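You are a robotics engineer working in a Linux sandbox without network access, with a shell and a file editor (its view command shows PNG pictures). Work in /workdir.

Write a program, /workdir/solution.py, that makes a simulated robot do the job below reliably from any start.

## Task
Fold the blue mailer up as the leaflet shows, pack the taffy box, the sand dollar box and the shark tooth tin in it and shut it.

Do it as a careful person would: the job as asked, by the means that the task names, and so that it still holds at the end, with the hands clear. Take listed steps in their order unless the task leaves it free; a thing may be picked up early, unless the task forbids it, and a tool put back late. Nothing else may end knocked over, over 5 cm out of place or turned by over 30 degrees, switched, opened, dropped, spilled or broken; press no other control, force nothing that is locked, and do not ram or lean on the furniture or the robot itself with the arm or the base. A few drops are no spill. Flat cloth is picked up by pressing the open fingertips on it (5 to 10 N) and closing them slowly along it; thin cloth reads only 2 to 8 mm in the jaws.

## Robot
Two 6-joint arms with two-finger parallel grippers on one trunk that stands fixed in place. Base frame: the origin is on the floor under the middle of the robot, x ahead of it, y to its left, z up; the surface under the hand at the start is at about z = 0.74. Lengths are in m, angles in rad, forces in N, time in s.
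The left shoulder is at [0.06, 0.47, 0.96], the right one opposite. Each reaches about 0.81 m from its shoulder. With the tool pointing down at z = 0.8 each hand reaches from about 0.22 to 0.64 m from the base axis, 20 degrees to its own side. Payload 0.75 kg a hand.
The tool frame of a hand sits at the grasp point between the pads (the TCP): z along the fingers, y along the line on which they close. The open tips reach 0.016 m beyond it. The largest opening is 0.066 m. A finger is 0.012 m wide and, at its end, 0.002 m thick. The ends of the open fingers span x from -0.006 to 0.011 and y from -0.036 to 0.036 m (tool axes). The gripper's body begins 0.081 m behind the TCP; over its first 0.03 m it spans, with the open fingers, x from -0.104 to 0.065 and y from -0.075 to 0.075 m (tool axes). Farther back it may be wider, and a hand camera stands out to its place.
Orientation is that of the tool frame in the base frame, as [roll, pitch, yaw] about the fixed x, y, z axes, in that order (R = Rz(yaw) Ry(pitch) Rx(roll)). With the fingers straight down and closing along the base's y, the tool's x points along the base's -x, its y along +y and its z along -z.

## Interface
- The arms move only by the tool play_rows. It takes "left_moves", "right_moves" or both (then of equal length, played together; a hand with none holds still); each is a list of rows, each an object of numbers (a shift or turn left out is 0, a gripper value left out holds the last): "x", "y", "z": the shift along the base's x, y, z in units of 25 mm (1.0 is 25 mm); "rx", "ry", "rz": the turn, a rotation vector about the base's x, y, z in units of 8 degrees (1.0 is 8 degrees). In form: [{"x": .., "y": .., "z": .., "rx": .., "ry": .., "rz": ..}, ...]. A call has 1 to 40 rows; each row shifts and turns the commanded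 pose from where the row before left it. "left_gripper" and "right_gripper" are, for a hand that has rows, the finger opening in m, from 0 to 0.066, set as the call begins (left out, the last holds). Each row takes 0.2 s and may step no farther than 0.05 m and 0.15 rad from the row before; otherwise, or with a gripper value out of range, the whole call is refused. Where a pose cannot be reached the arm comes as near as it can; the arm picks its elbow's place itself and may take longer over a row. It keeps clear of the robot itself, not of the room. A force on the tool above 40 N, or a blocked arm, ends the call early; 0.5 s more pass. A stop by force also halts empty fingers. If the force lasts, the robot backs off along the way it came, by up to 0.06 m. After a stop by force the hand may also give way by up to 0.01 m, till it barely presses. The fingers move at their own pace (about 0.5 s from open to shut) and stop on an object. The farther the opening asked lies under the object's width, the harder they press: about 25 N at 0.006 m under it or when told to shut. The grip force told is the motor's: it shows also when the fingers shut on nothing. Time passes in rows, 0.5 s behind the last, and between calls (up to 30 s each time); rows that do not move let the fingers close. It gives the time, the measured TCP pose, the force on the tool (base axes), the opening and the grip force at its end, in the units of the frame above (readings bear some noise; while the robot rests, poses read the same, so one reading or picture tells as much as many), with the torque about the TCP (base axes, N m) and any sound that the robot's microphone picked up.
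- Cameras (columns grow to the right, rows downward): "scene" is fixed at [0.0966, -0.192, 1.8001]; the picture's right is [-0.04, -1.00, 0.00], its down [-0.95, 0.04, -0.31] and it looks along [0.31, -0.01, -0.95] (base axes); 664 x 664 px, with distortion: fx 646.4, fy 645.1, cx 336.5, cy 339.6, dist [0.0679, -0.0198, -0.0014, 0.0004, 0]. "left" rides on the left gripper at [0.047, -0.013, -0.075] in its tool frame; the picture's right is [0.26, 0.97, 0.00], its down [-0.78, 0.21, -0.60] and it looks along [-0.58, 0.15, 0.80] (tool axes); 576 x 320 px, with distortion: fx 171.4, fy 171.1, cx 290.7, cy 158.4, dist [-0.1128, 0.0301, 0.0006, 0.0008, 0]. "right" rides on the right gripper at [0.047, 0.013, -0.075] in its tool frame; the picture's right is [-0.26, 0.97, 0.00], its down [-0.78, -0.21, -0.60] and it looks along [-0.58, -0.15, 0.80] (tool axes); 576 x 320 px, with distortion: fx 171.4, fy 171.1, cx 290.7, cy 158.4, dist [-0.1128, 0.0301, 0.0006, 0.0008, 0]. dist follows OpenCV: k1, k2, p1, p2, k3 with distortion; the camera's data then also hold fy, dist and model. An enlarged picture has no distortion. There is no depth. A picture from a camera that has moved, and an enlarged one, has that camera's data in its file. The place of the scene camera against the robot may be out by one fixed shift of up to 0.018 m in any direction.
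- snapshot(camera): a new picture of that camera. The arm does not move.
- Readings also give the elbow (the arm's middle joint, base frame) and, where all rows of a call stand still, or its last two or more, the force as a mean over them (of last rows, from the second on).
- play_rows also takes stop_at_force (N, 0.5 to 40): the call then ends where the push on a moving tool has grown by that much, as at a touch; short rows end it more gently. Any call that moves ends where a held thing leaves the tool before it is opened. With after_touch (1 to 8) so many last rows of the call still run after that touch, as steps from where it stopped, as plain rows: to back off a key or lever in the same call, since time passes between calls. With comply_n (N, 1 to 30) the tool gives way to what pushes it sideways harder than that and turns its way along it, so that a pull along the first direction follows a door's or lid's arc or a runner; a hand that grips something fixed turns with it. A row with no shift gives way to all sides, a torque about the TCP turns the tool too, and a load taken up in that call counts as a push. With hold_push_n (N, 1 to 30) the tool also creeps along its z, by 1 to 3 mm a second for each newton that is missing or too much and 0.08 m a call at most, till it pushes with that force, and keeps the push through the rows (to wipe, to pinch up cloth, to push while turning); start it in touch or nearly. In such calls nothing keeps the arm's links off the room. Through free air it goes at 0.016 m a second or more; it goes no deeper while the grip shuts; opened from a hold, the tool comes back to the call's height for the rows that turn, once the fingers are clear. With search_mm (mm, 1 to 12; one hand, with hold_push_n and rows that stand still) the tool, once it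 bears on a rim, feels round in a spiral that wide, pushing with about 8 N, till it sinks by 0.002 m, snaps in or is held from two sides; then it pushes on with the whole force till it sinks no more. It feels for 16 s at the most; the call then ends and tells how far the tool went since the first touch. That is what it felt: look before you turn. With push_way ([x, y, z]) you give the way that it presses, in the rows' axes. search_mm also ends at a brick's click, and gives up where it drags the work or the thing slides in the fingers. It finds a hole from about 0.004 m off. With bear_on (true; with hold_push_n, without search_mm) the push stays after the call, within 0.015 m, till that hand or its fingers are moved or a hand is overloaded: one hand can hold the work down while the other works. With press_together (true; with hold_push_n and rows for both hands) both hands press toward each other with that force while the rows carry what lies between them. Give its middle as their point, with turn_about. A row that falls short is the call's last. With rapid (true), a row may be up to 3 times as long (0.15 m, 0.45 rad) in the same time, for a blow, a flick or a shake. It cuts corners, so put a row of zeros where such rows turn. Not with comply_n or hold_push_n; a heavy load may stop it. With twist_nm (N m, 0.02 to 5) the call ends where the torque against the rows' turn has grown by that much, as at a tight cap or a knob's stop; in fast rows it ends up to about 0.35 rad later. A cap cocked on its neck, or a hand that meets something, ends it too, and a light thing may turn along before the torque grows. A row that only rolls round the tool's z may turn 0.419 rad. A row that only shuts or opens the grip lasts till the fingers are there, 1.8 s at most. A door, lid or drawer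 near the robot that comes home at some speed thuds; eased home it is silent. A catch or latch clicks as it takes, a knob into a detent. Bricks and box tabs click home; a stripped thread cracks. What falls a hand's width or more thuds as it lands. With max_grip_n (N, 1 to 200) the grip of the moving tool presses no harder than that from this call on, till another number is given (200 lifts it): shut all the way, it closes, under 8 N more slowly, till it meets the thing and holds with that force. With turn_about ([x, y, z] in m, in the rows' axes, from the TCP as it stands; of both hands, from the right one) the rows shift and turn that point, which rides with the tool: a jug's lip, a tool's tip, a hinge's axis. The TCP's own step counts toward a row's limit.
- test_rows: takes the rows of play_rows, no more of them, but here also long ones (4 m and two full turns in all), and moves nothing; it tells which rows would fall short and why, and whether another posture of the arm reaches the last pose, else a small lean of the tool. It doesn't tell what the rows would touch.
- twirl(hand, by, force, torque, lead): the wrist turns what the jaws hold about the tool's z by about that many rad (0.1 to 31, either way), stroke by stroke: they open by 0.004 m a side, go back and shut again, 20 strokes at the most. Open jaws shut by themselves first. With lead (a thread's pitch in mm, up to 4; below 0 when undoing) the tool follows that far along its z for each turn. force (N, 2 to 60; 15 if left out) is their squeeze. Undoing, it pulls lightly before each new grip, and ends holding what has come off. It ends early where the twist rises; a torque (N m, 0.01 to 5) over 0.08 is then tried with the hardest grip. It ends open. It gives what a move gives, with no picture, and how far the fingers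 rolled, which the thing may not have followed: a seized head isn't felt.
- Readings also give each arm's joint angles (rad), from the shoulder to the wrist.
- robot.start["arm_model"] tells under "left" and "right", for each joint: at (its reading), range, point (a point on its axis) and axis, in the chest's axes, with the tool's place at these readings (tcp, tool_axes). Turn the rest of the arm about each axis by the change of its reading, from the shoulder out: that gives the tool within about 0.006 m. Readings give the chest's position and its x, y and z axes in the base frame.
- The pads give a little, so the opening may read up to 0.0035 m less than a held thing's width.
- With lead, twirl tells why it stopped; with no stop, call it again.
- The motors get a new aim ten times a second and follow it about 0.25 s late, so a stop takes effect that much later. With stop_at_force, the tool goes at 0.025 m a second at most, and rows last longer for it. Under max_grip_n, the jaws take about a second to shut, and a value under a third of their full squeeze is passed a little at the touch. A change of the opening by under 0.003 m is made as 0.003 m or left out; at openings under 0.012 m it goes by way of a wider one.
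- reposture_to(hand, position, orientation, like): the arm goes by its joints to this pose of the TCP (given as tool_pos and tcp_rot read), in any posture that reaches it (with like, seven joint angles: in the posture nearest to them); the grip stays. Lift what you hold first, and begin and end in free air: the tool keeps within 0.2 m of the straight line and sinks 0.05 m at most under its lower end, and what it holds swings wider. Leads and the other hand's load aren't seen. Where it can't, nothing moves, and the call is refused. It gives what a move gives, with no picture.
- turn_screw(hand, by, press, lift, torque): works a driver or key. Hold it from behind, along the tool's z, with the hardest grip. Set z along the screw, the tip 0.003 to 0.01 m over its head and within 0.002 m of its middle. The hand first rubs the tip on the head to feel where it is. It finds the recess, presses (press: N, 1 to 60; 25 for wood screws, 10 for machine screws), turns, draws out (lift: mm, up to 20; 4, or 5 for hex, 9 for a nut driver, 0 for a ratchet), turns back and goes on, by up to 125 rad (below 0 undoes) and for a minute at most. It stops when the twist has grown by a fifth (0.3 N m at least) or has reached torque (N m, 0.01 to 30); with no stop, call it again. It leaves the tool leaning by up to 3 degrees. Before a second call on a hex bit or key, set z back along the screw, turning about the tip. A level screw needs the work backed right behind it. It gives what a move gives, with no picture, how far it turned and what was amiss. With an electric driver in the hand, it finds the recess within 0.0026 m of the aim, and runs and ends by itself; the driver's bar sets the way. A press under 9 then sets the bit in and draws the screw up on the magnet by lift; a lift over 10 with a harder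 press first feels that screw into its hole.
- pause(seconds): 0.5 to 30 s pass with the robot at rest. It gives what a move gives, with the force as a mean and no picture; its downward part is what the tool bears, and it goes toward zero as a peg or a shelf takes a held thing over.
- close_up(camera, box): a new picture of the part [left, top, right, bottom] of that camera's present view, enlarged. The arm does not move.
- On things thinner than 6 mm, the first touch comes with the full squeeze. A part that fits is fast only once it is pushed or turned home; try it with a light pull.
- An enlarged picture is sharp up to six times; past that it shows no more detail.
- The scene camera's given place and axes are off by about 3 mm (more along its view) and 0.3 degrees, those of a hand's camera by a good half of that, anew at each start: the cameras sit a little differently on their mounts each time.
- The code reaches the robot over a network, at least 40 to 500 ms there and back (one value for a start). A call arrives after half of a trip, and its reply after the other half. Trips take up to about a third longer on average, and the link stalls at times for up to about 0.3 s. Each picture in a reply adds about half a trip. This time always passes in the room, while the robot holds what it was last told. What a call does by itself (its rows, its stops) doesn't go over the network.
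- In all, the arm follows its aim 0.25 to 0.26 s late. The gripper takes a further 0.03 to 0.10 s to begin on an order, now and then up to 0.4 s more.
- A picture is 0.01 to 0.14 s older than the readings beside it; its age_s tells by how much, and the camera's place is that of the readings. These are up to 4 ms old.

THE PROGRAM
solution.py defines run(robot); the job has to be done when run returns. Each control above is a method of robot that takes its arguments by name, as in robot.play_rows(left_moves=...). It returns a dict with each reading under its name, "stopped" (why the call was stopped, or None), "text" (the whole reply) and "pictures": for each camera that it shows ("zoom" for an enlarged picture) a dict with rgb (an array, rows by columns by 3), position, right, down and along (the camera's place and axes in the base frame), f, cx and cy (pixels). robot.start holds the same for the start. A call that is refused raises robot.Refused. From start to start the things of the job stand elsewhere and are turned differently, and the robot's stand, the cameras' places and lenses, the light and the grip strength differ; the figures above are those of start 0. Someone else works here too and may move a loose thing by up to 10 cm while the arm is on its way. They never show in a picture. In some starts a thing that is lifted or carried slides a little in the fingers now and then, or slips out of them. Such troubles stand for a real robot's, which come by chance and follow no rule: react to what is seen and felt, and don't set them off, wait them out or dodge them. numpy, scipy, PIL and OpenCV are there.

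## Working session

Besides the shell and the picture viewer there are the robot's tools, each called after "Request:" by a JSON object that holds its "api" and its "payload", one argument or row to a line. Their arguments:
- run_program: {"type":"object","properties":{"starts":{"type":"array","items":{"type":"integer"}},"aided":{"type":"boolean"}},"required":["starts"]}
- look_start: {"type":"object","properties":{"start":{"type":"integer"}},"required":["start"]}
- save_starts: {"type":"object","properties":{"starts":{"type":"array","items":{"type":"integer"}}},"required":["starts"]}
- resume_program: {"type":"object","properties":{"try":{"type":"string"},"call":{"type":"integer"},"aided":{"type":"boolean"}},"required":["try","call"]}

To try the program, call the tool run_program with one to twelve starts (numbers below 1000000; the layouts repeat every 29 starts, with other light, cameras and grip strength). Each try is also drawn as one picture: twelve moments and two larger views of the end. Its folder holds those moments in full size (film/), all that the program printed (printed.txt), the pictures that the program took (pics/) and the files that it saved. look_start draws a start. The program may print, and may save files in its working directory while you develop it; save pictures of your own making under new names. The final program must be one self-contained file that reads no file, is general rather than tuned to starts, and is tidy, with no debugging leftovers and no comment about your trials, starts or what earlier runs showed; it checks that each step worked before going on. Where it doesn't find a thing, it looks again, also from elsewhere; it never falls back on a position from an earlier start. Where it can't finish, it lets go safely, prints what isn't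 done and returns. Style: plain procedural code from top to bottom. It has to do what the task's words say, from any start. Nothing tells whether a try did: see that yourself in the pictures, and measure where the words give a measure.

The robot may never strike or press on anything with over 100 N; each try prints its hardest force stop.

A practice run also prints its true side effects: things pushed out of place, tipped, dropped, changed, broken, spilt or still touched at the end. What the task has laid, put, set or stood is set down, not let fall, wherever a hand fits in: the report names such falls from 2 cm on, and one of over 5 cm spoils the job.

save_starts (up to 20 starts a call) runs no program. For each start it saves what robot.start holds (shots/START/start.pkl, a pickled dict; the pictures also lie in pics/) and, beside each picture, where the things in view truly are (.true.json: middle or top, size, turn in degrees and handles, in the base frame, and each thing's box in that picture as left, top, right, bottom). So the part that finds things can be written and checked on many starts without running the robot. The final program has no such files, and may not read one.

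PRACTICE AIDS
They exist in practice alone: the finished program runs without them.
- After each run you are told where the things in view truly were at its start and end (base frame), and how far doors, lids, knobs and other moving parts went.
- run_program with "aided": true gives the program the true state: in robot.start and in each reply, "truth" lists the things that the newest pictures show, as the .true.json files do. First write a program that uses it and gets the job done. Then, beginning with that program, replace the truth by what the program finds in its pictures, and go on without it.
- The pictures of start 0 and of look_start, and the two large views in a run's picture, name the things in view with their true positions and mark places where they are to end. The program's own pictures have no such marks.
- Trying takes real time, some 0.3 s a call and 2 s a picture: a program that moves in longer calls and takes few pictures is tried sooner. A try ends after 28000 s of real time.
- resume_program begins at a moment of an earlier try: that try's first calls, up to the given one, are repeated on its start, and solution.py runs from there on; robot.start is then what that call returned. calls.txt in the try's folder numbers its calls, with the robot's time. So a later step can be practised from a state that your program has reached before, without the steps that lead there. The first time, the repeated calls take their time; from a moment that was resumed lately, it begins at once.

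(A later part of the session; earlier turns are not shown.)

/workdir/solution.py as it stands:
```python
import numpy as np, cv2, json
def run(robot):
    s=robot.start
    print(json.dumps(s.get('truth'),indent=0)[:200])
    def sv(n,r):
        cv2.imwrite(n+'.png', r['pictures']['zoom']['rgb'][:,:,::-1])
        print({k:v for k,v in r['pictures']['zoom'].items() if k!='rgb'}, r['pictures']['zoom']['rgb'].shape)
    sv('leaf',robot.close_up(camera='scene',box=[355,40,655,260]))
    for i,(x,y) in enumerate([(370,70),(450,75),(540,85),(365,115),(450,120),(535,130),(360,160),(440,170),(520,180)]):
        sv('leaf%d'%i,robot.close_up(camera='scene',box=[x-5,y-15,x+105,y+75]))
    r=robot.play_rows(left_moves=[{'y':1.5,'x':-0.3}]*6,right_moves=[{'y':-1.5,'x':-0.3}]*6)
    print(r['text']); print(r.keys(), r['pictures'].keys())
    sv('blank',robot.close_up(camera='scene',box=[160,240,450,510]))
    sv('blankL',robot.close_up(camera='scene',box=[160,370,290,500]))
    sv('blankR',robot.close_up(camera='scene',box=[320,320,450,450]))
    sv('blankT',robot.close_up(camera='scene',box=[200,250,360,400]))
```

View /workdir/m0.png

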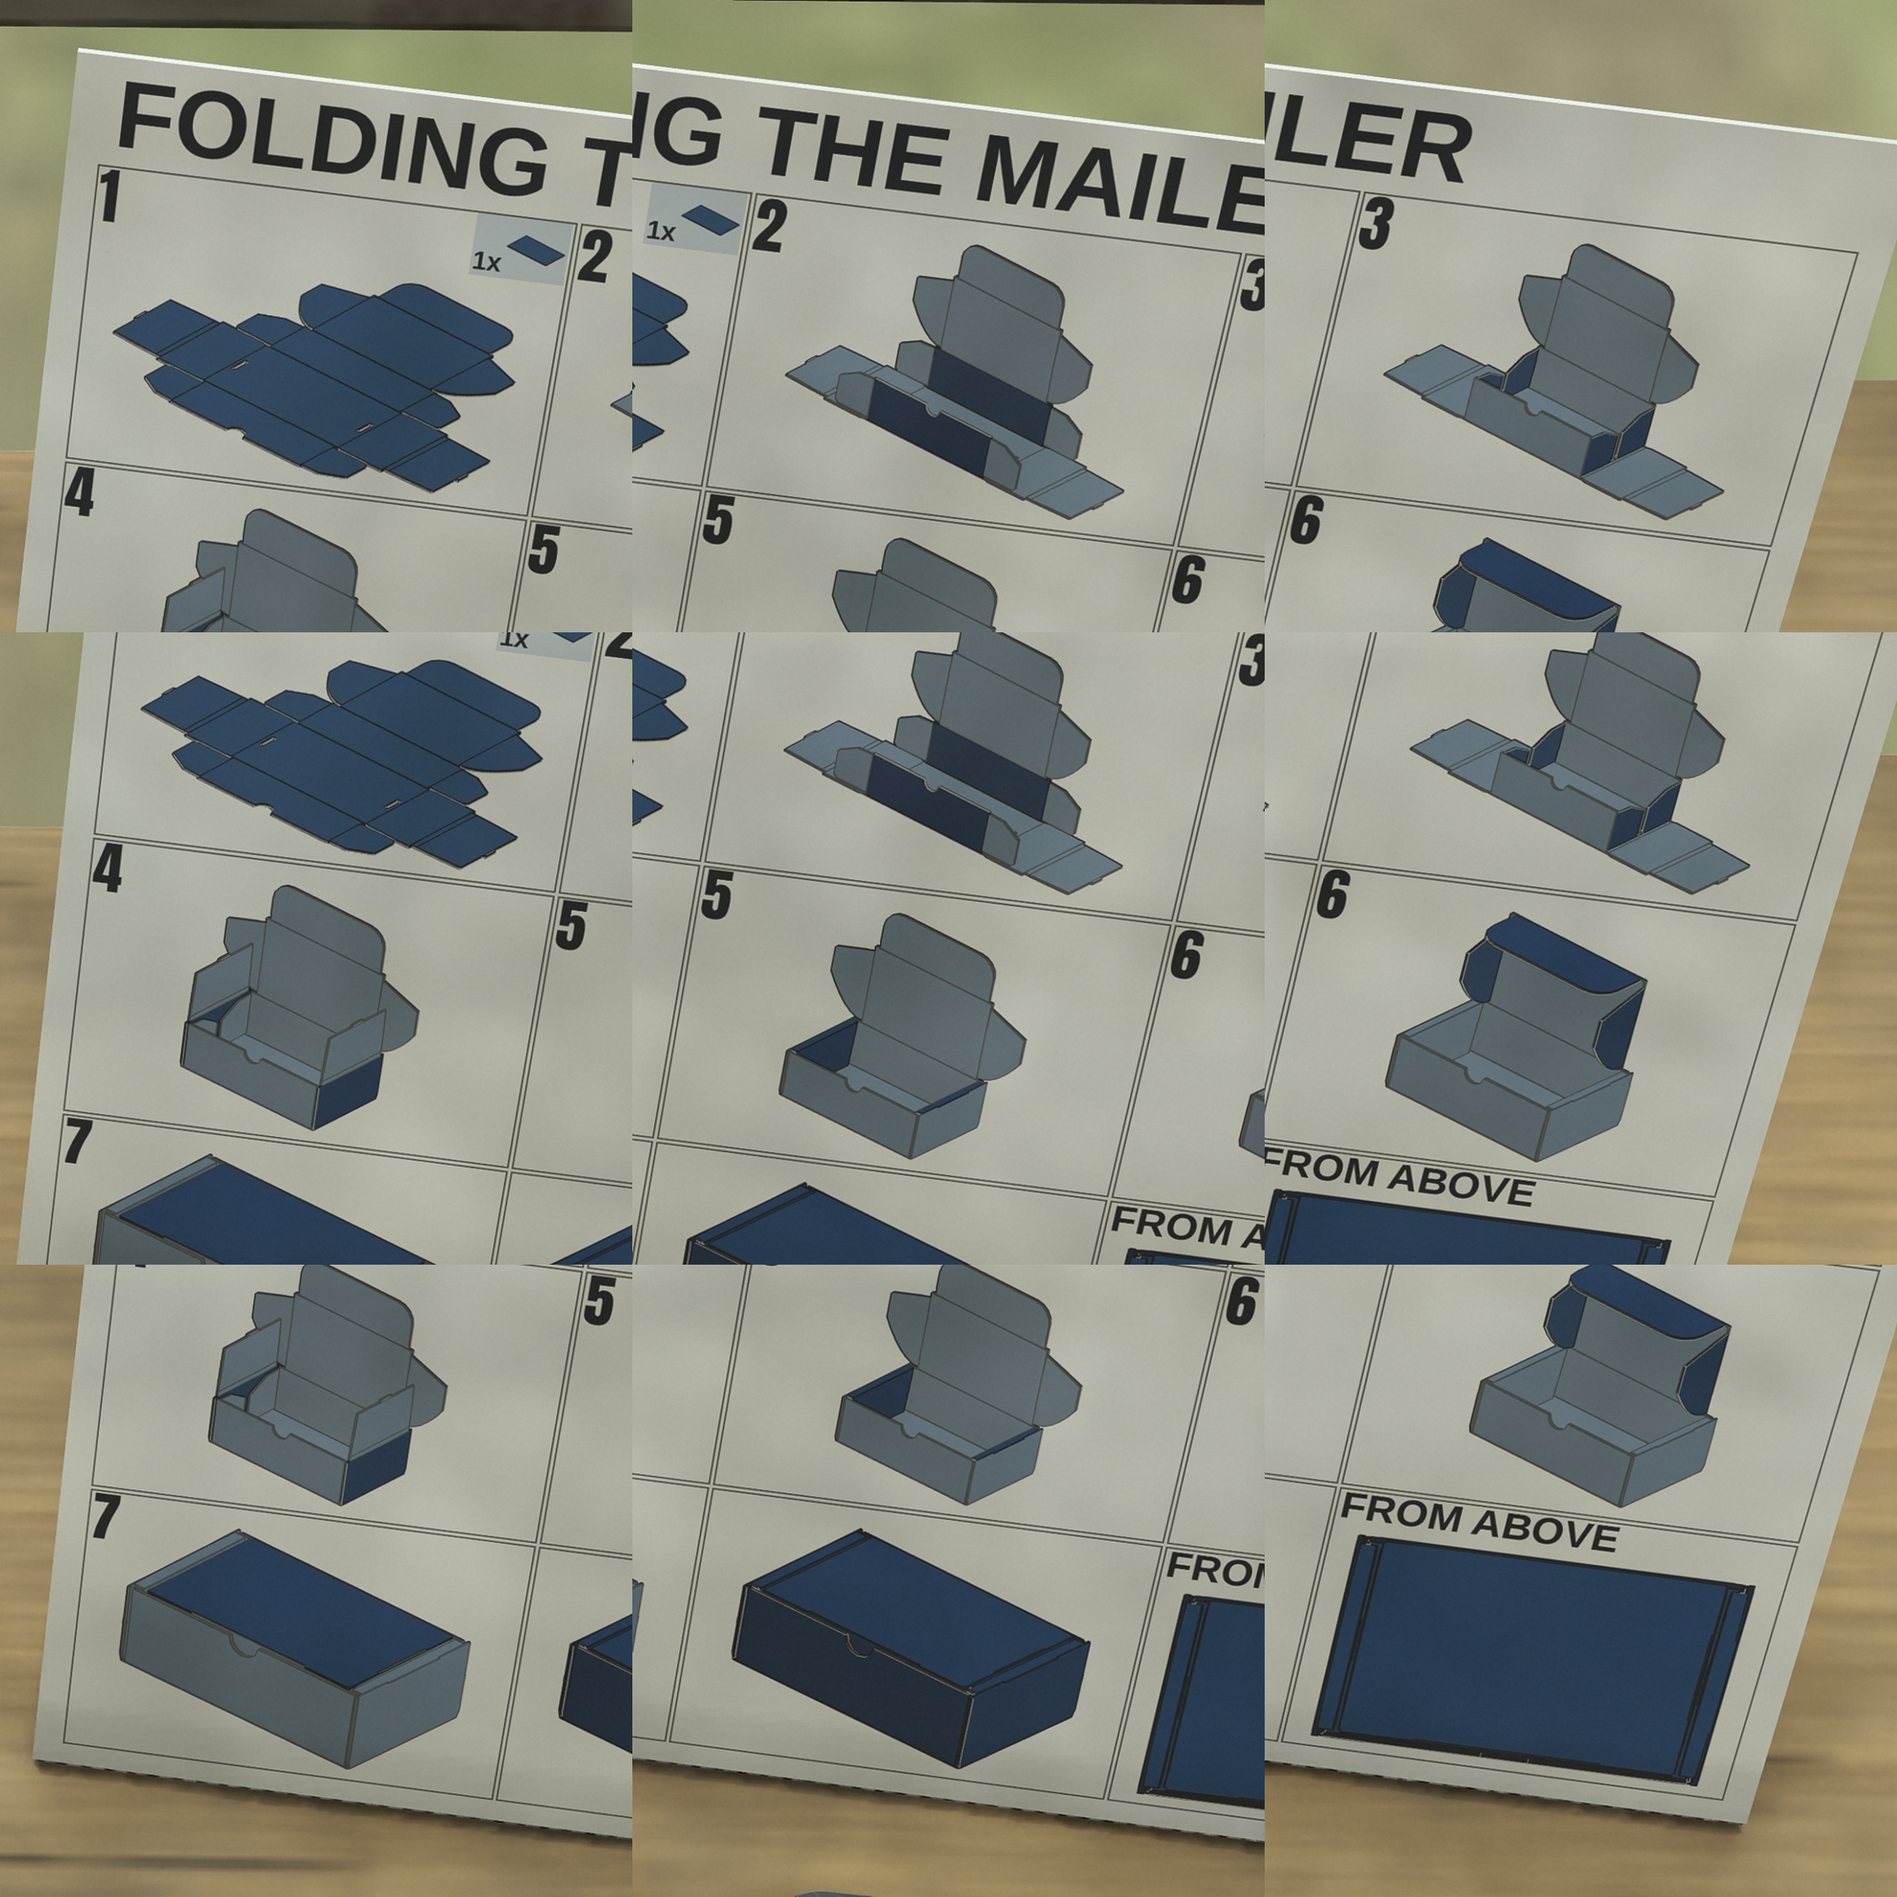

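View /workdir/m1.png

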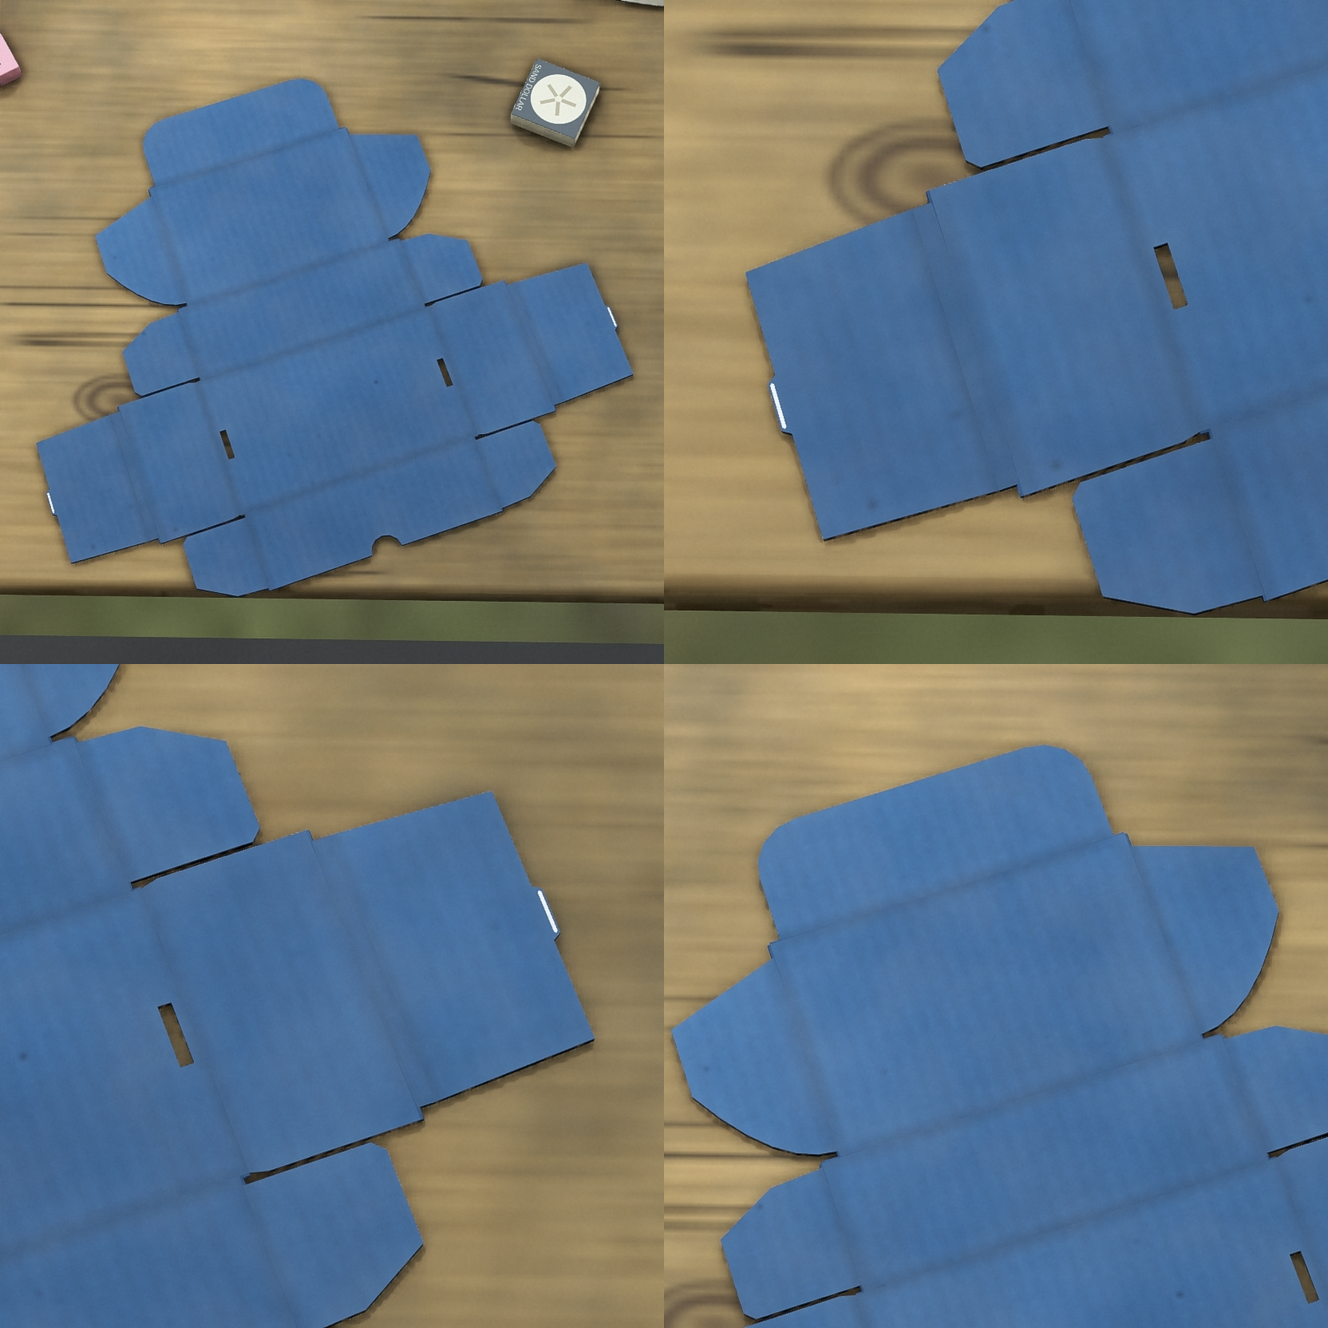

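```bash
cd /workdir; python3 - <<'E'
import json, numpy as np, collections
P=collections.defaultdict(list)
for i in range(29):
    T={}
    for c in ['scene','left','right']:
        for t in json.load(open(f'/workdir/shots/{i}/pics/000_{c}.true.json'))['things']: T[t['name']]=t
    m=T['blue mailer']; c=np.array(m['centre'][:2])
    if 'blue mailer right inner wall' in T and 'blue mailer left inner wall' in T:
        d=np.array(T['blue mailer right inner wall']['centre'][:2])-T['blue mailer left inner wall']['centre'][:2]; a=np.arctan2(d[1],d[0])
    else: a=np.radians(m['yaw'])
    R=np.array([[np.cos(a),np.sin(a)],[-np.sin(a),np.cos(a)]])
    for n,t in T.items():
        if 'pivot' in t:
            h=R@(np.array(t['handles'][0][:2])-c) if 'handles' in t else [0,0]
            P[n].append([*(R@(np.array(t['centre'][:2])-c)),*(R@(np.array(t['pivot'][:2])-c)),*h,*(R@t['axis'][:2]/1000),*np.array(t['shut_open'])/1000])
        if n.endswith('inside'): P[n].append([*(R@(np.array(t['top'][:2])-c)),*t['size']])
for n,v in P.items(): print(n.ljust(32),len(v),np.round(np.mean(v,0)*1000,1))
import cv2
ims=[cv2.imread(f'shots/{i}/pics/000_scene.png') for i in range(12,29)]
ims=[cv2.resize(i,(330,330),interpolation=cv2.INTER_AREA) for i in ims]; ims.append(ims[0]*0)
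cv2.imwrite('m0.png',np.vstack([np.hstack(ims[r*6:r*6+6]) for r in range(3)]))
for i in range(29):
    j=json.load(open(f'shots/{i}/pics/000_scene.json')); print(i,j['position'],j['along'],j['f'],j['dist'][:2])
E
```

```text
blue mailer inside               29 [  0.    4.1 132.   76. ]
blue mailer right back ear       21 [107.3  79.3  84.7  81.5 124.4  75.6   0.   -1.   90.    0. ]
blue mailer right lid wing       11 [ 97.8 160.   76.9 157.8 117.7 170.1   0.   -1.   90.    0. ]
blue mailer right inner wall     21 [ 1.813e+02  2.000e-01  1.531e+02  2.000e-01  2.022e+02  2.000e-01
  0.000e+00 -1.000e+00  9.000e+01  0.000e+00]
blue mailer right wall top       22 [149.8   0.2 146.3   0.2   0.    0.   -0.   -1.   90.    0. ]
blue mailer right outer wall     22 [ 1.176e+02  1.000e-01  8.830e+01  1.000e-01  0.000e+00  0.000e+00
 -0.000e+00 -1.000e+00  9.000e+01  0.000e+00]
blue mailer left front ear       26 [-107.3  -79.2  -84.8  -81.4 -124.1  -75.3   -0.     1.    90.     0. ]
blue mailer front wall           24 [  0.2 -80.2   0.  -51.5   0.    0.   -1.   -0.   90.    0. ]
blue mailer left outer wall      28 [-117.3    0.   -88.4   -0.     0.     0.    -0.     1.    90.     0. ]
blue mailer left wall top        28 [-1.499e+02 -0.000e+00 -1.463e+02 -1.000e-01  0.000e+00  0.000e+00
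 -0.000e+00  1.000e+00  9.000e+01  0.000e+00]
blue mailer left inner wall      26 [-1.813e+02 -0.000e+00 -1.531e+02  0.000e+00 -2.022e+02 -1.000e-01
 -0.000e+00  1.000e+00  9.000e+01  0.000e+00]
blue mailer lid                  11 [ -0.4 159.4  -0.3 109.5   0.    0.    1.    0.   90.    0. ]
blue mailer left back ear        25 [-107.6   79.   -85.    81.2 -124.5   75.1   -0.     1.    90.     0. ]
blue mailer back wall            20 [-0.3 80.8  0.  51.6  0.   0.   1.   0.  90.   0. ]
blue mailer left lid wing        14 [ -98.2  159.7  -77.3  157.7 -118.2  169.9   -0.     1.    90.     0. ]
blue mailer right front ear      14 [107.3 -78.9  84.9 -81.1 124.4 -75.2  -0.   -1.   90.    0. ]
blue mailer tuck flap            6 [ -1.  234.7  -1.1 209.1  -1.2 252.3   1.    0.   90.    0. ]
0 [0.0966, -0.192, 1.8001] [0.3111, -0.0121, -0.9503] 646.4 [0.0679, -0.0198]
1 [0.1701, -0.2878, 1.8318] [0.2926, 0.1146, -0.9494] 600.5 [0.0679, -0.0198]
2 [0.1049, -0.1996, 1.8355] [0.2601, 0.0035, -0.9656] 501.9 [0.0679, -0.0198]
3 [0.2275, -0.7638, 1.4951] [0.2679, 0.6686, -0.6937] 570.3 [0.0679, -0.0198]
4 [-0.083, 0.0198, 2.1185] [0.3831, 0.0062, -0.9237] 880.0 [0.0679, -0.0198]
5 [0.1769, -0.0395, 1.8585] [0.2373, 0.0415, -0.9705] 540.4 [0.0679, -0.0198]
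6 [0.0983, -0.2884, 1.7985] [0.2853, 0.1022, -0.953] 641.3 [0.0679, -0.0198]
7 [0.1607, -0.0748, 1.8498] [0.1943, -0.0171, -0.9808] 533.6 [0.0679, -0.0198]
8 [0.1971, -0.9836, 1.7349] [0.2348, 0.7233, -0.6494] 896.1 [0.0679, -0.0198]
9 [0.1729, -0.186, 1.8099] [0.3161, 0.1329, -0.9394] 617.0 [0.0679, -0.0198]
10 [0.0196, -0.4162, 2.1362] [0.2455, 0.1598, -0.9561] 736.7 [0.0679, -0.0198]
11 [0.2748, 0.3607, 1.7012] [0.1254, -0.3414, -0.9315] 581.7 [0.0679, -0.0198]
12 [0.1494, -1.0711, 1.0556] [0.3507, 0.912, -0.2129] 817.9 [0.0679, -0.0198]
13 [0.0356, -0.1727, 1.7976] [0.2482, 0.1136, -0.962] 487.1 [0.0679, -0.0198]
14 [-0.0105, 0.0257, 1.7738] [0.3676, -0.0646, -0.9277] 728.0 [0.0679, -0.0198]
15 [0.7888, -0.6095, 1.5166] [-0.2807, 0.6112, -0.74] 615.4 [0.0679, -0.0198]
16 [0.1913, -0.3695, 1.8059] [0.3085, 0.2455, -0.919] 534.8 [0.0679, -0.0198]
17 [0.0024, -0.2266, 2.1528] [0.3489, 0.1279, -0.9284] 896.1 [0.0679, -0.0198]
18 [0.1267, -0.2299, 1.8221] [0.2413, 0.0348, -0.9698] 544.7 [0.0679, -0.0198]
19 [0.2472, -0.7574, 1.4191] [0.3067, 0.7538, -0.5811] 773.6 [0.0679, -0.0198]
20 [0.0007, -0.4471, 2.1193] [0.3396, 0.2463, -0.9077] 772.7 [0.0679, -0.0198]
21 [-0.1949, -0.1594, 2.1081] [0.3823, 0.003, -0.924] 892.7 [0.0679, -0.0198]
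22 [-0.055, -0.2242, 2.1263] [0.3923, 0.064, -0.9176] 896.1 [0.0679, -0.0198]
23 [-0.223, 0.4188, 1.4311] [0.6165, -0.4623, -0.6374] 585.3 [0.0679, -0.0198]
24 [0.27, -0.4703, 1.8697] [0.2361, 0.4318, -0.8705] 646.6 [0.0679, -0.0198]
25 [0.0157, 0.0213, 2.1369] [0.2449, -0.0325, -0.969] 896.1 [0.0679, -0.0198]
26 [0.1338, -0.0803, 1.8379] [0.2668, 0.0039, -0.9638] 593.5 [0.0679, -0.0198]
27 [0.1808, 0.0213, 1.8059] [0.209, -0.0256, -0.9776] 687.4 [0.0679, -0.0198]
28 [0.0764, -0.204, 1.8478] [0.263, 0.1066, -0.9589] 447.5 [0.0679, -0.0198]
```

View /workdir/m0.png

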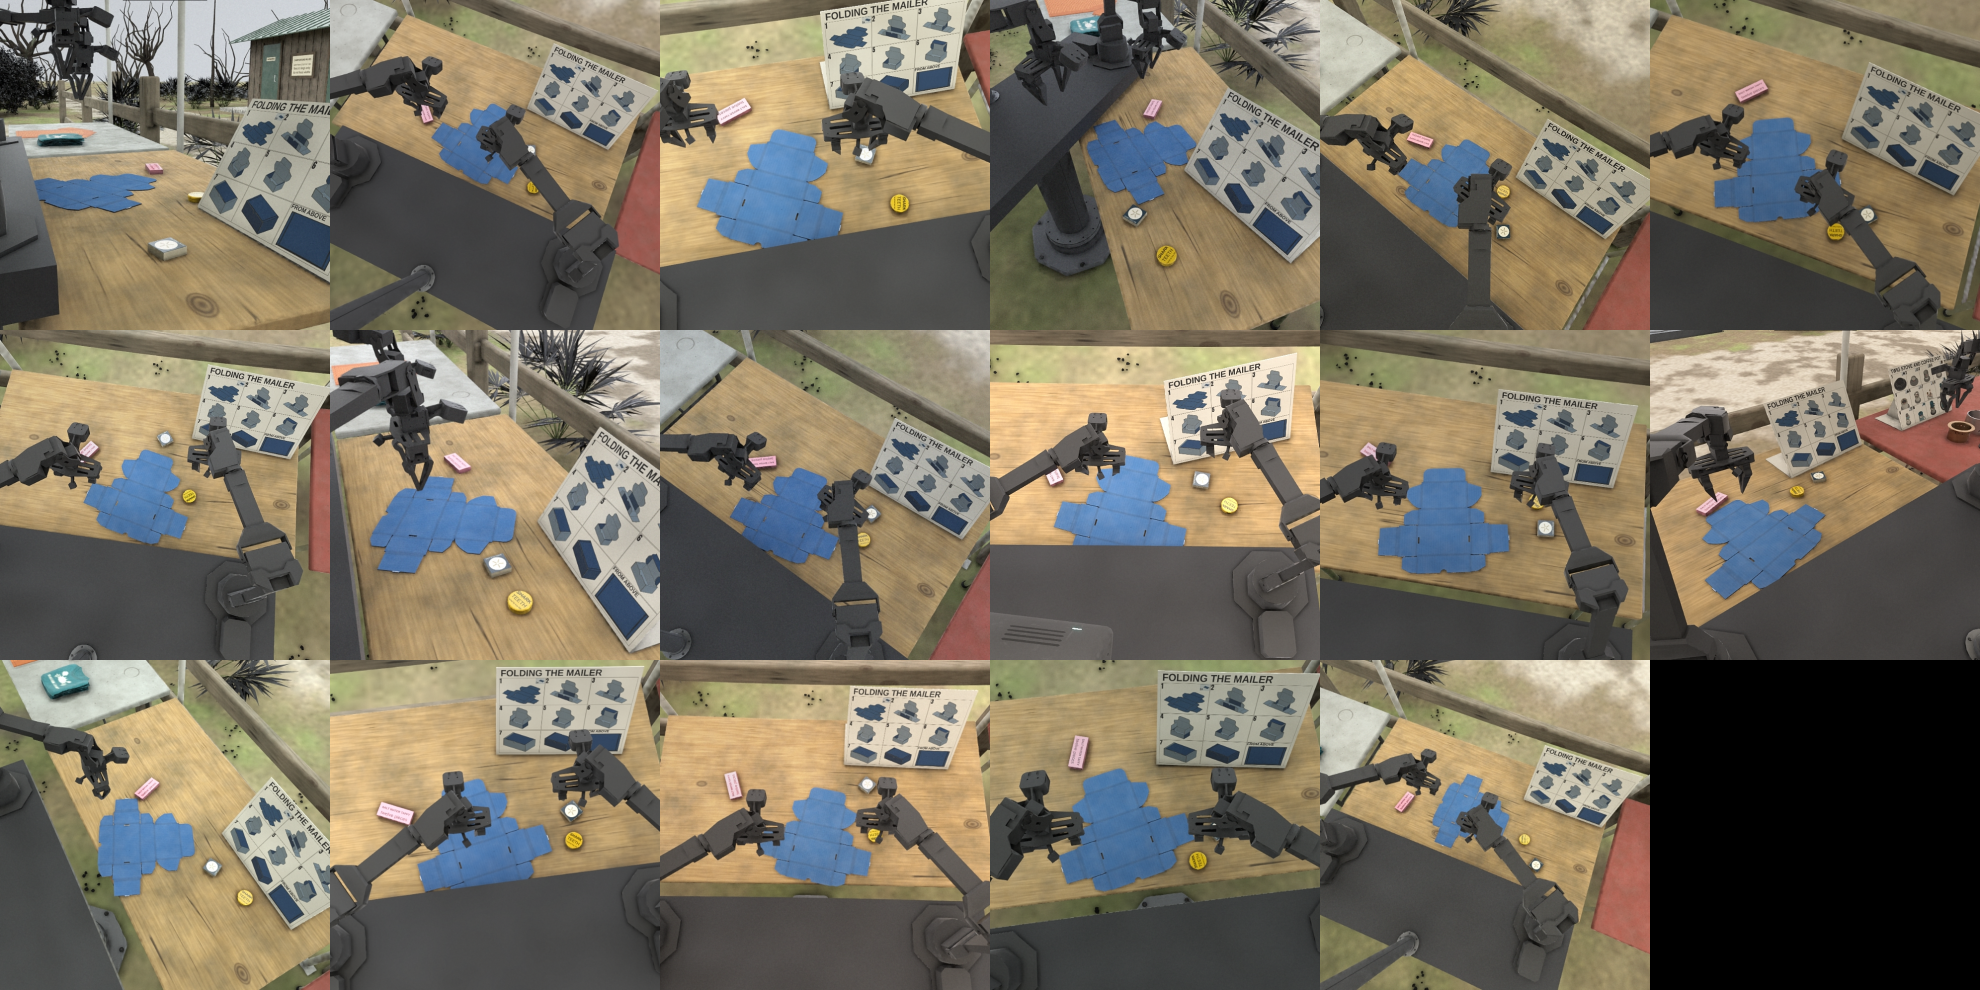

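```bash
cd /workdir; cat > rect.py <<'E'
import json,cv2,numpy as np
def load(p):
    j=json.load(open(p+'.json')); j['bgr']=cv2.imread(p+'.png'); return j
def proj(c,P):
    d=P-np.array(c['position']); x=d@c['right']; y=d@c['down']; z=d@c['along']
    return np.stack([c['f']*x/z+c['cx'],c['f']*y/z+c['cy']],-1)
c0=np.array([.362,.066]); a=np.radians(-70.1)
S=4
u,v=np.meshgrid(np.arange(-230*S,230*S)/S/1000,np.arange(275*S,-125*S,-1)/S/1000)
P=np.stack([c0[0]+u*np.cos(a)-v*np.sin(a),c0[1]+u*np.sin(a)+v*np.cos(a),u*0+.7425],-1)
out=None
for n in ['013','014','015','016']:
    c=load('runs/003_start4/pics/%s_zoom'%n); q=proj(c,P).astype(np.float32)
    im=cv2.remap(c['bgr'],q[...,0],q[...,1],cv2.INTER_CUBIC)
    ok=(q>1).all(-1)&(q<662).all(-1)
    if out is None: out=im
    else: out[ok]=im[ok]
cv2.imwrite('rect.png',out)
b=out.astype(float); m=((b[...,0]-b[...,2])>15)|(b.min(-1)>200)
m=cv2.morphologyEx(m.astype(np.uint8),cv2.MORPH_OPEN,np.ones((3,3)))
cs,h=cv2.findContours(m,cv2.RETR_CCOMP,cv2.CHAIN_APPROX_NONE)
cs=sorted(cs,key=lambda c:-cv2.contourArea(c))
for c in cs[:5]:
    p=cv2.approxPolyDP(c,2.0,True)[:,0]
    print([(round(float(x/S-230),1),round(float(275-y/S),1)) for x,y in p])
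E
python3 rect.py
```

```text
[(201.8, 52.5), (189.0, 53.8), (140.2, 55.5), (139.2, 59.8), (86.2, 60.0), (82.2, 58.5), (78.2, 59.5), (79.2, 61.2), (120.8, 61.5), (124.8, 66.0), (124.0, 98.8), (99.5, 112.8), (78.8, 114.0), (76.5, 116.8), (70.0, 117.5), (70.5, 119.0), (76.2, 119.8), (84.5, 123.2), (94.0, 130.0), (101.2, 137.2), (112.0, 151.8), (117.8, 161.5), (117.5, 192.0), (69.5, 209.5), (69.2, 215.2), (67.8, 216.5), (64.5, 216.5), (63.8, 217.2), (63.8, 246.0), (62.2, 253.5), (57.2, 261.2), (50.0, 266.0), (41.2, 267.8), (-60.2, 267.2), (-66.2, 266.0), (-74.8, 261.0), (-79.8, 253.8), (-81.5, 245.2), (-81.2, 217.5), (-82.0, 216.0), (-85.2, 215.8), (-87.0, 214.2), (-87.0, 209.0), (-88.8, 207.8), (-134.0, 191.8), (-134.8, 190.8), (-134.5, 159.8), (-129.0, 151.0), (-119.0, 137.5), (-110.0, 128.5), (-101.8, 122.8), (-94.0, 119.2), (-87.0, 118.2), (-86.5, 116.8), (-93.0, 116.0), (-94.2, 113.8), (-95.8, 113.0), (-116.2, 111.5), (-140.5, 97.0), (-140.5, 64.8), (-137.0, 60.8), (-134.8, 60.2), (-95.0, 60.5), (-93.8, 59.0), (-96.8, 57.5), (-101.8, 59.0), (-154.2, 58.5), (-155.2, 58.2), (-155.5, 54.8), (-156.8, 54.0), (-217.2, 50.8), (-217.2, 15.2), (-220.0, 13.0), (-220.0, -2.8), (-217.2, -5.2), (-216.8, -40.5), (-155.5, -43.8), (-154.8, -47.8), (-101.2, -47.5), (-96.5, -46.2), (-93.8, -47.2), (-93.2, -48.5), (-94.0, -49.2), (-135.5, -49.2), (-139.8, -53.8), (-139.8, -86.0), (-114.8, -100.8), (-94.5, -102.0), (-93.0, -102.5), (-92.5, -104.2), (-19.2, -103.8), (-17.8, -102.8), (-16.0, -98.0), (-12.8, -94.8), (-8.0, -93.0), (-1.2, -94.5), (2.5, -98.5), (4.5, -103.5), (78.0, -103.2), (80.8, -101.2), (100.5, -99.8), (125.5, -85.0), (125.5, -52.5), (120.8, -48.0), (79.2, -48.2), (79.5, -46.5), (81.5, -45.5), (87.5, -46.8), (139.8, -46.5), (141.0, -42.2), (191.0, -39.8), (202.2, -38.5),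 (202.2, -3.2), (205.0, -1.0), (205.0, 14.5), (202.0, 17.5)]
[(227.8, 206.8), (220.5, 205.0), (213.5, 199.8), (211.2, 196.5), (209.0, 191.0), (208.5, 184.2), (209.8, 179.0), (211.8, 174.8), (215.5, 170.5), (221.0, 167.0), (225.5, 165.5), (229.5, 165.2), (229.8, 188.5), (227.8, 188.2), (227.0, 189.0), (225.2, 198.0), (225.8, 200.0), (228.2, 199.8), (229.8, 192.8), (229.8, 206.8)]
[(200.5, 194.8), (199.2, 192.8), (201.8, 194.2), (202.8, 193.0), (202.8, 191.2), (201.2, 189.5), (201.0, 187.5), (199.5, 186.5), (197.5, 186.8), (196.5, 188.0), (196.5, 190.0), (193.0, 187.0), (192.8, 185.8), (226.2, 154.5), (229.8, 152.5), (229.8, 164.0), (225.8, 164.2), (218.8, 166.5), (212.5, 171.8), (209.0, 177.5), (207.2, 186.0), (207.8, 191.2), (210.2, 198.2), (207.5, 196.2), (205.0, 197.0), (206.0, 195.0), (205.0, 193.5), (203.5, 194.5)]
[(229.5, 219.5), (227.0, 221.8), (225.0, 221.2), (224.2, 219.2), (227.0, 217.5), (226.8, 215.5), (223.8, 214.8), (223.2, 212.8), (221.8, 212.0), (221.5, 210.5), (217.2, 206.0), (214.8, 205.5), (212.8, 208.0), (211.8, 206.8), (211.8, 204.2), (208.8, 204.2), (208.5, 203.0), (210.2, 203.8), (212.2, 203.5), (213.0, 204.2), (215.5, 203.2), (220.8, 206.5), (224.8, 207.8), (229.8, 208.0)]
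[(-91.2, 16.5), (-87.2, 16.0), (-87.5, -5.2), (-91.8, -4.8), (-92.0, 14.5)]
```

View /workdir/rect.png

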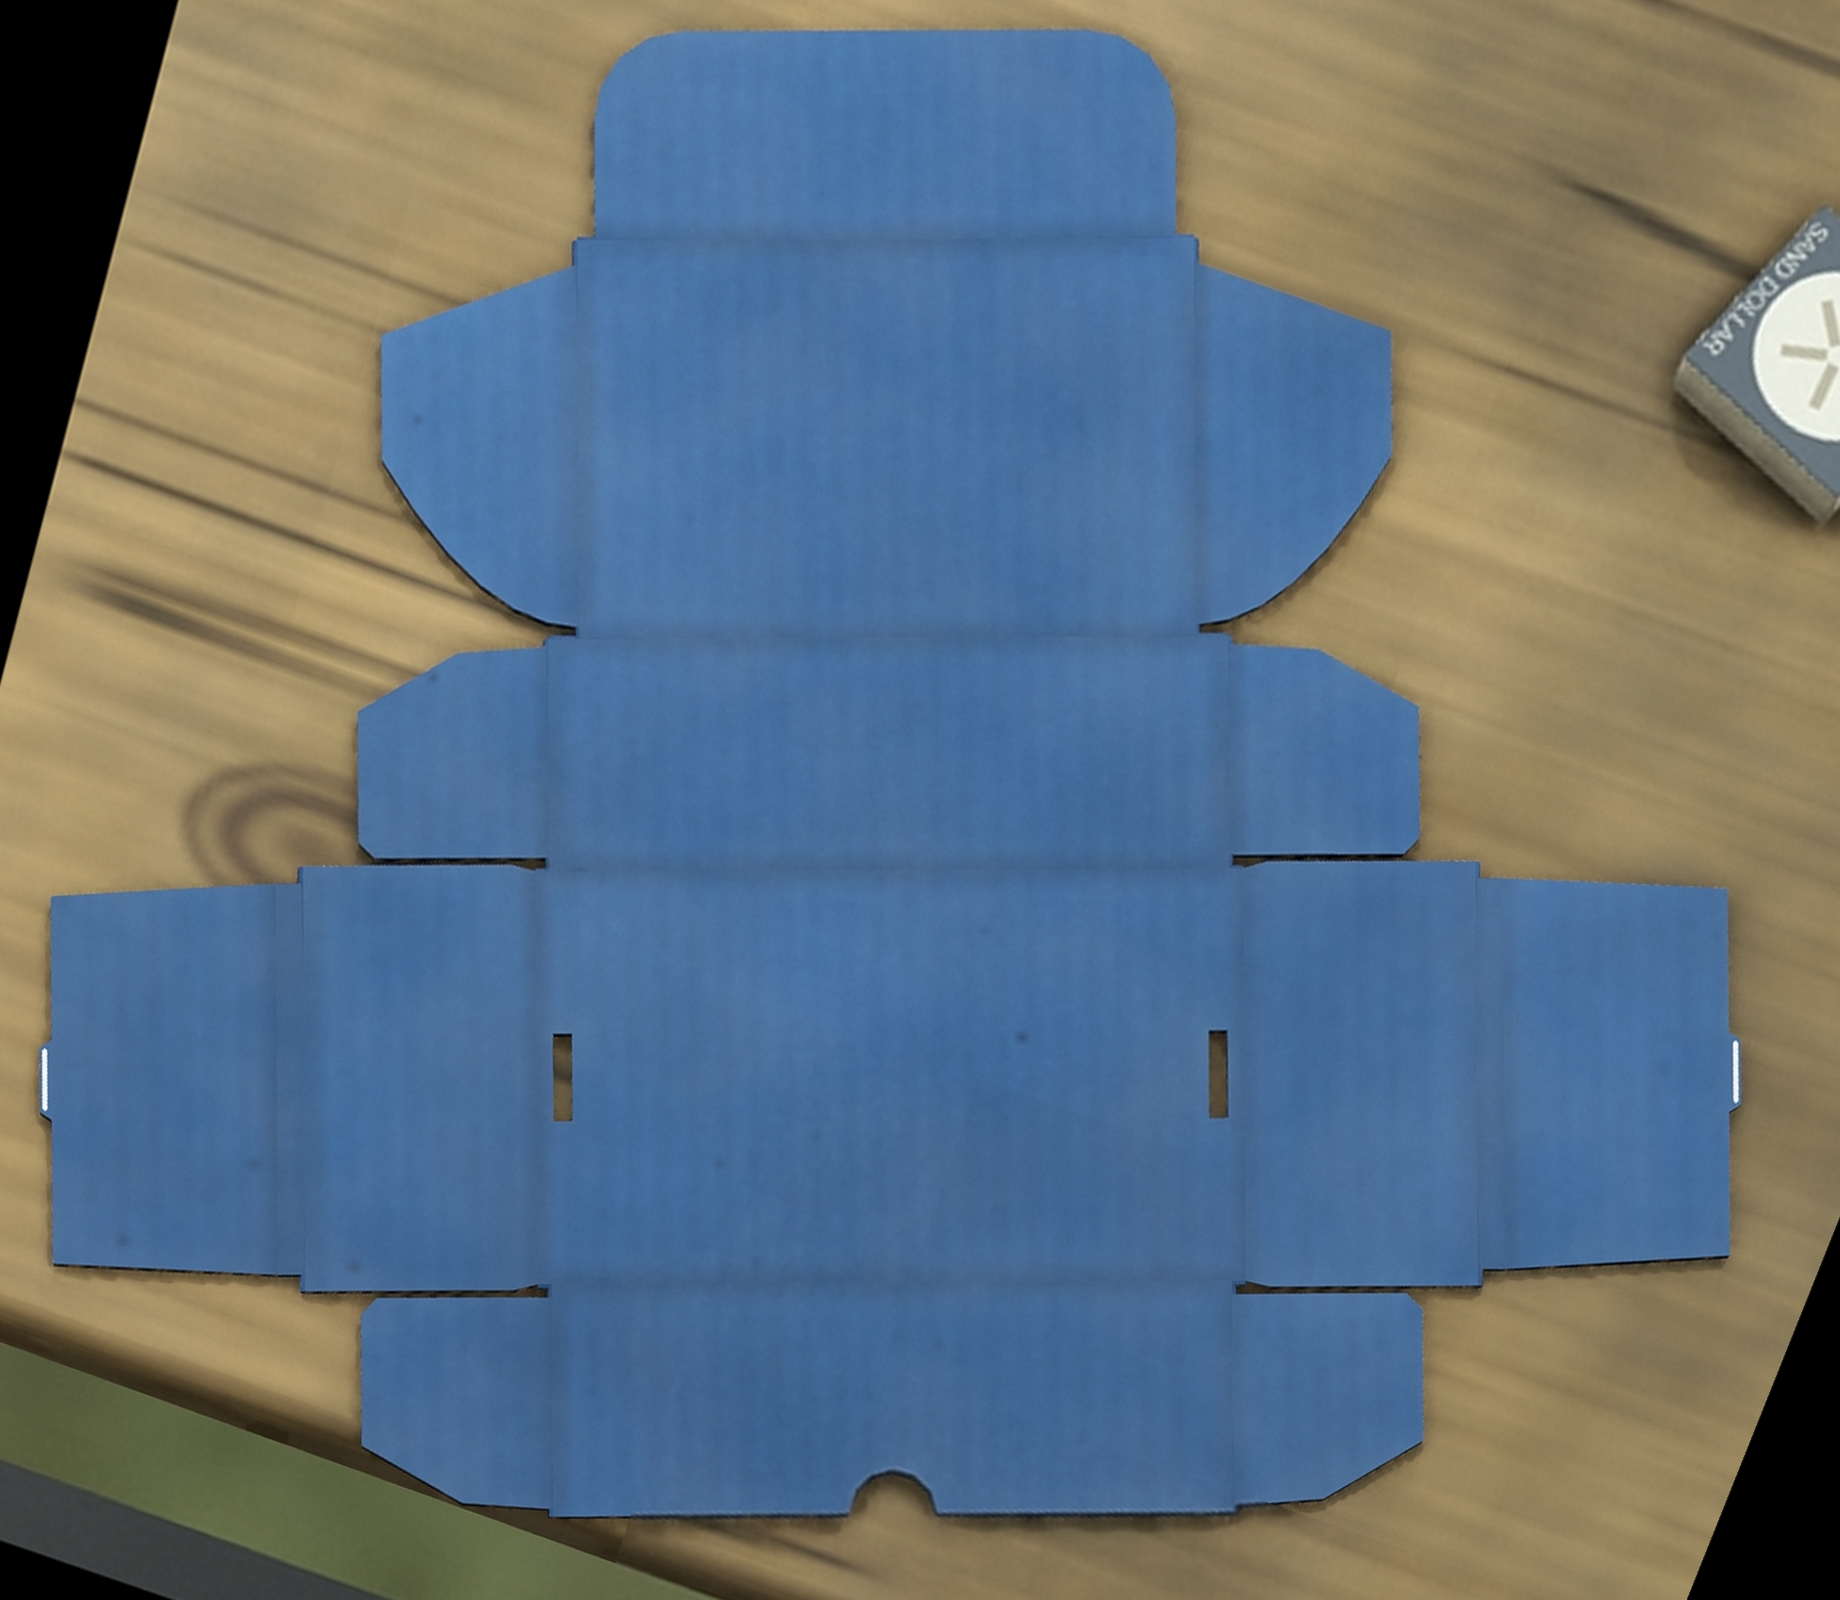

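```bash
cd /workdir; cat > lib0.py <<'E'
import numpy as np, cv2, json, pickle
from scipy.spatial.transform import Rotation as Rot
np.set_printoptions(precision=4,suppress=True,linewidth=200)
G={}
DOWN=np.diag([-1.,1.,-1.])
def rv(v): return Rot.from_rotvec(v).as_matrix()
def Rz(d): return rv([0,0,np.radians(d)])
def Ry(d): return rv([0,np.radians(d),0])
def Rx(d): return rv([np.radians(d),0,0])
def meas(h,r=None):
    r=r or G['r']; return np.array(r[h+'_tool_pos']),Rot.from_euler('xyz',r[h+'_tcp_rot']).as_matrix()
def init(robot):
    G['robot']=robot; G['r']=robot.start; G['cmd']={h:meas(h) for h in ('left','right')}; G['log']=[]
def log(*a):
    with open('log.txt','a') as f: print(*a,file=f)
def play(left=None,right=None,step=0.04,turn=0.12,lg=None,rg=None,**kw):
    """left/right: lists of (p,R) way points of equal length"""
    W={h:w for h,w in (('left',left),('right',right)) if w}
    n=len(next(iter(W.values()))); rows={h:[] for h in W}
    for i in range(n):
        d={}
        for h in W:
            p0,R0=G['cmd'][h]; p,R=W[h][i]; R=R0 if R is None else R; p=p0 if p is None else np.array(p,float)
            d[h]=(p-p0,Rot.from_matrix(R@R0.T).as_rotvec()); G['cmd'][h]=(p,R)
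        k=int(max(1,*[max(np.ceil(np.linalg.norm(a)/step-1e-6),np.ceil(np.linalg.norm(b)/turn-1e-6)) for a,b in d.values()]))
        for h,(a,b) in d.items():
            rows[h]+=[dict(zip(('x','y','z','rx','ry','rz'),map(float,[*(a/k/.025),*(np.degrees(b)/k/8)])))]*k
    N=len(next(iter(rows.values())))
    for s in range(0,N,40):
        a={h+'_moves':rows[h][s:s+40] for h in W}
        if lg is not None: a['left_gripper']=lg
        if rg is not None: a['right_gripper']=rg
        r=G['r']=G['robot'].play_rows(**a,**kw)
        G['log'].append({k:v for k,v in r.items() if k!='pictures'})
        if r['stopped']: log('STOP',r['stopped']); break
    return r
def show(tag,h):
    r=G['r']; p,R=meas(h); pc,Rc=G['cmd'][h]
    log(tag,h[0],'t%.1f'%r['clock'],'p',np.round(p*1000,1),'err',np.round((p-pc)*1000,1),'rot',np.round(np.degrees(Rot.from_matrix(R@Rc.T).as_rotvec()),1),'F',r[h+'_contact_force'],'w',r[h+'_grip_width'],r['stopped'] or '')
def project(c,P):
    d=np.asarray(P,float)-c['position']; z=d@c['along']; x=d@c['right']/z; y=d@c['down']/z
    if 'dist' in c:
        k1,k2,p1,p2,k3=c['dist']; r2=x*x+y*y; s=1+k1*r2+k2*r2*r2
        x,y=x*s+2*p1*x*y+p2*(r2+2*x*x),y*s+p1*(r2+2*y*y)+2*p2*x*y
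    return np.stack([c['f']*x+c['cx'],c.get('fy',c['f'])*y+c['cy']],-1)
def zoom(P,size,name=None,cam=None):
    c=cam or G['scene']; q=project(c,P); h=max(size/2*c['f']/np.linalg.norm(P-c['position']),20)
    q=np.clip(q,h,664-h)
    r=G['robot'].close_up(camera='scene',box=[int(q[0]-h),int(q[1]-h),int(q[0]+h),int(q[1]+h)])
    z=r['pictures']['zoom']
    if name: keep(name,z,r)
    return r
def keep(name,z,r):
    cv2.imwrite(name+'.png',z['rgb'][:,:,::-1])
    pickle.dump(({k:v for k,v in z.items() if k!='rgb'},{k:v for k,v in r.items() if k!='pictures'}),open(name+'.pkl','wb'))
def snap(cam,name=None):
    r=G['robot'].snapshot(camera=cam)
    if name: keep(name,r['pictures'][cam],r)
    return r
def truth(r):
    t=r['truth']; t=t['things'] if isinstance(t,dict) else t
    return {x['name']:x for x in t}
def angles(r):
    return {n[12:]:t['now'] for n,t in truth(r).items() if 'now' in t}
E
cat > e1.py <<'E'
def run(robot):
    init(robot); G['scene']=robot.start['pictures']['scene']
    log(type(robot.start['truth']), str(robot.start['truth'])[:300])
    P=np.array([.38,-.33,.80])
    play(right=[(P,DOWN)]); show('a','right')
    play(right=[(P,DOWN)]); show('a','right')
    zoom(P+[0,0,.03],.13,'f0'); zoom(P+[0,0,.10],.34,'g0'); snap('right','h0')
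    play(right=[(P,Rz(90)@DOWN)]); show('b','right')
    zoom(P+[0,0,.03],.13,'f1'); zoom(P+[0,0,.10],.34,'g1')
    play(right=[(P,None)]*4,rg=0.0); show('c','right')
    zoom(P+[0,0,.03],.13,'f2'); zoom(P+[0,0,.10],.34,'g2'); snap('right','h1')
    play(right=[(P,DOWN)]); show('b','right')
    for ax in range(3):
        for s in (.02,.022,.024,.026,.024,.022,.02,.018,.016,.014,.01,0,-.02,0):
            q=P.copy(); q[ax]+=s
            play(right=[(q,None)]); show('ax%d %.3f'%(ax,s),'right')
    r=play(right=[(P-[0,0,.07],None)],stop_at_force=6); show('touch','right'); log(r['text'])
    r=play(right=[(None,None)]); show('still','right')
    for i in range(5):
        play(right=[(G['cmd']['right'][0]-[0,0,.003],None)]); show('press','right')
    play(right=[(G['cmd']['right'][0]+[0,0,.06],None)]); show('up','right')
E
cat lib0.py e1.py > solution.py
cat > mont.py <<'E'
import sys,cv2,numpy as np,glob
# mont.py cols size files...
c=int(sys.argv[1]); s=int(sys.argv[2]); ims=[]
for f in sys.argv[3:]:
    i=cv2.imread(f); k=s/i.shape[1]; i=cv2.resize(i,(s,int(i.shape[0]*k)),interpolation=cv2.INTER_AREA if k<1 else cv2.INTER_CUBIC)
    cv2.putText(i,f.split('/')[-1][:-4],(4,16),0,.55,(0,0,0),3); cv2.putText(i,f.split('/')[-1][:-4],(4,16),0,.55,(255,255,255),1); ims.append(i)
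rows=[]
for r in range(0,len(ims),c):
    g=ims[r:r+c]; h=max(i.shape[0] for i in g); R=np.zeros((h,s*c,3),np.uint8)
    for j,i in enumerate(g): R[:i.shape[0],j*s:j*s+s]=i
    rows.append(R)
cv2.imwrite('/workdir/m0.png',np.vstack(rows))
E
cat > L <<'E'
#!/bin/bash
ls -d /workdir/runs/* | sort -V | tail -${1:-1} | head -1
E
chmod +x L
```

```text
(no output)
```

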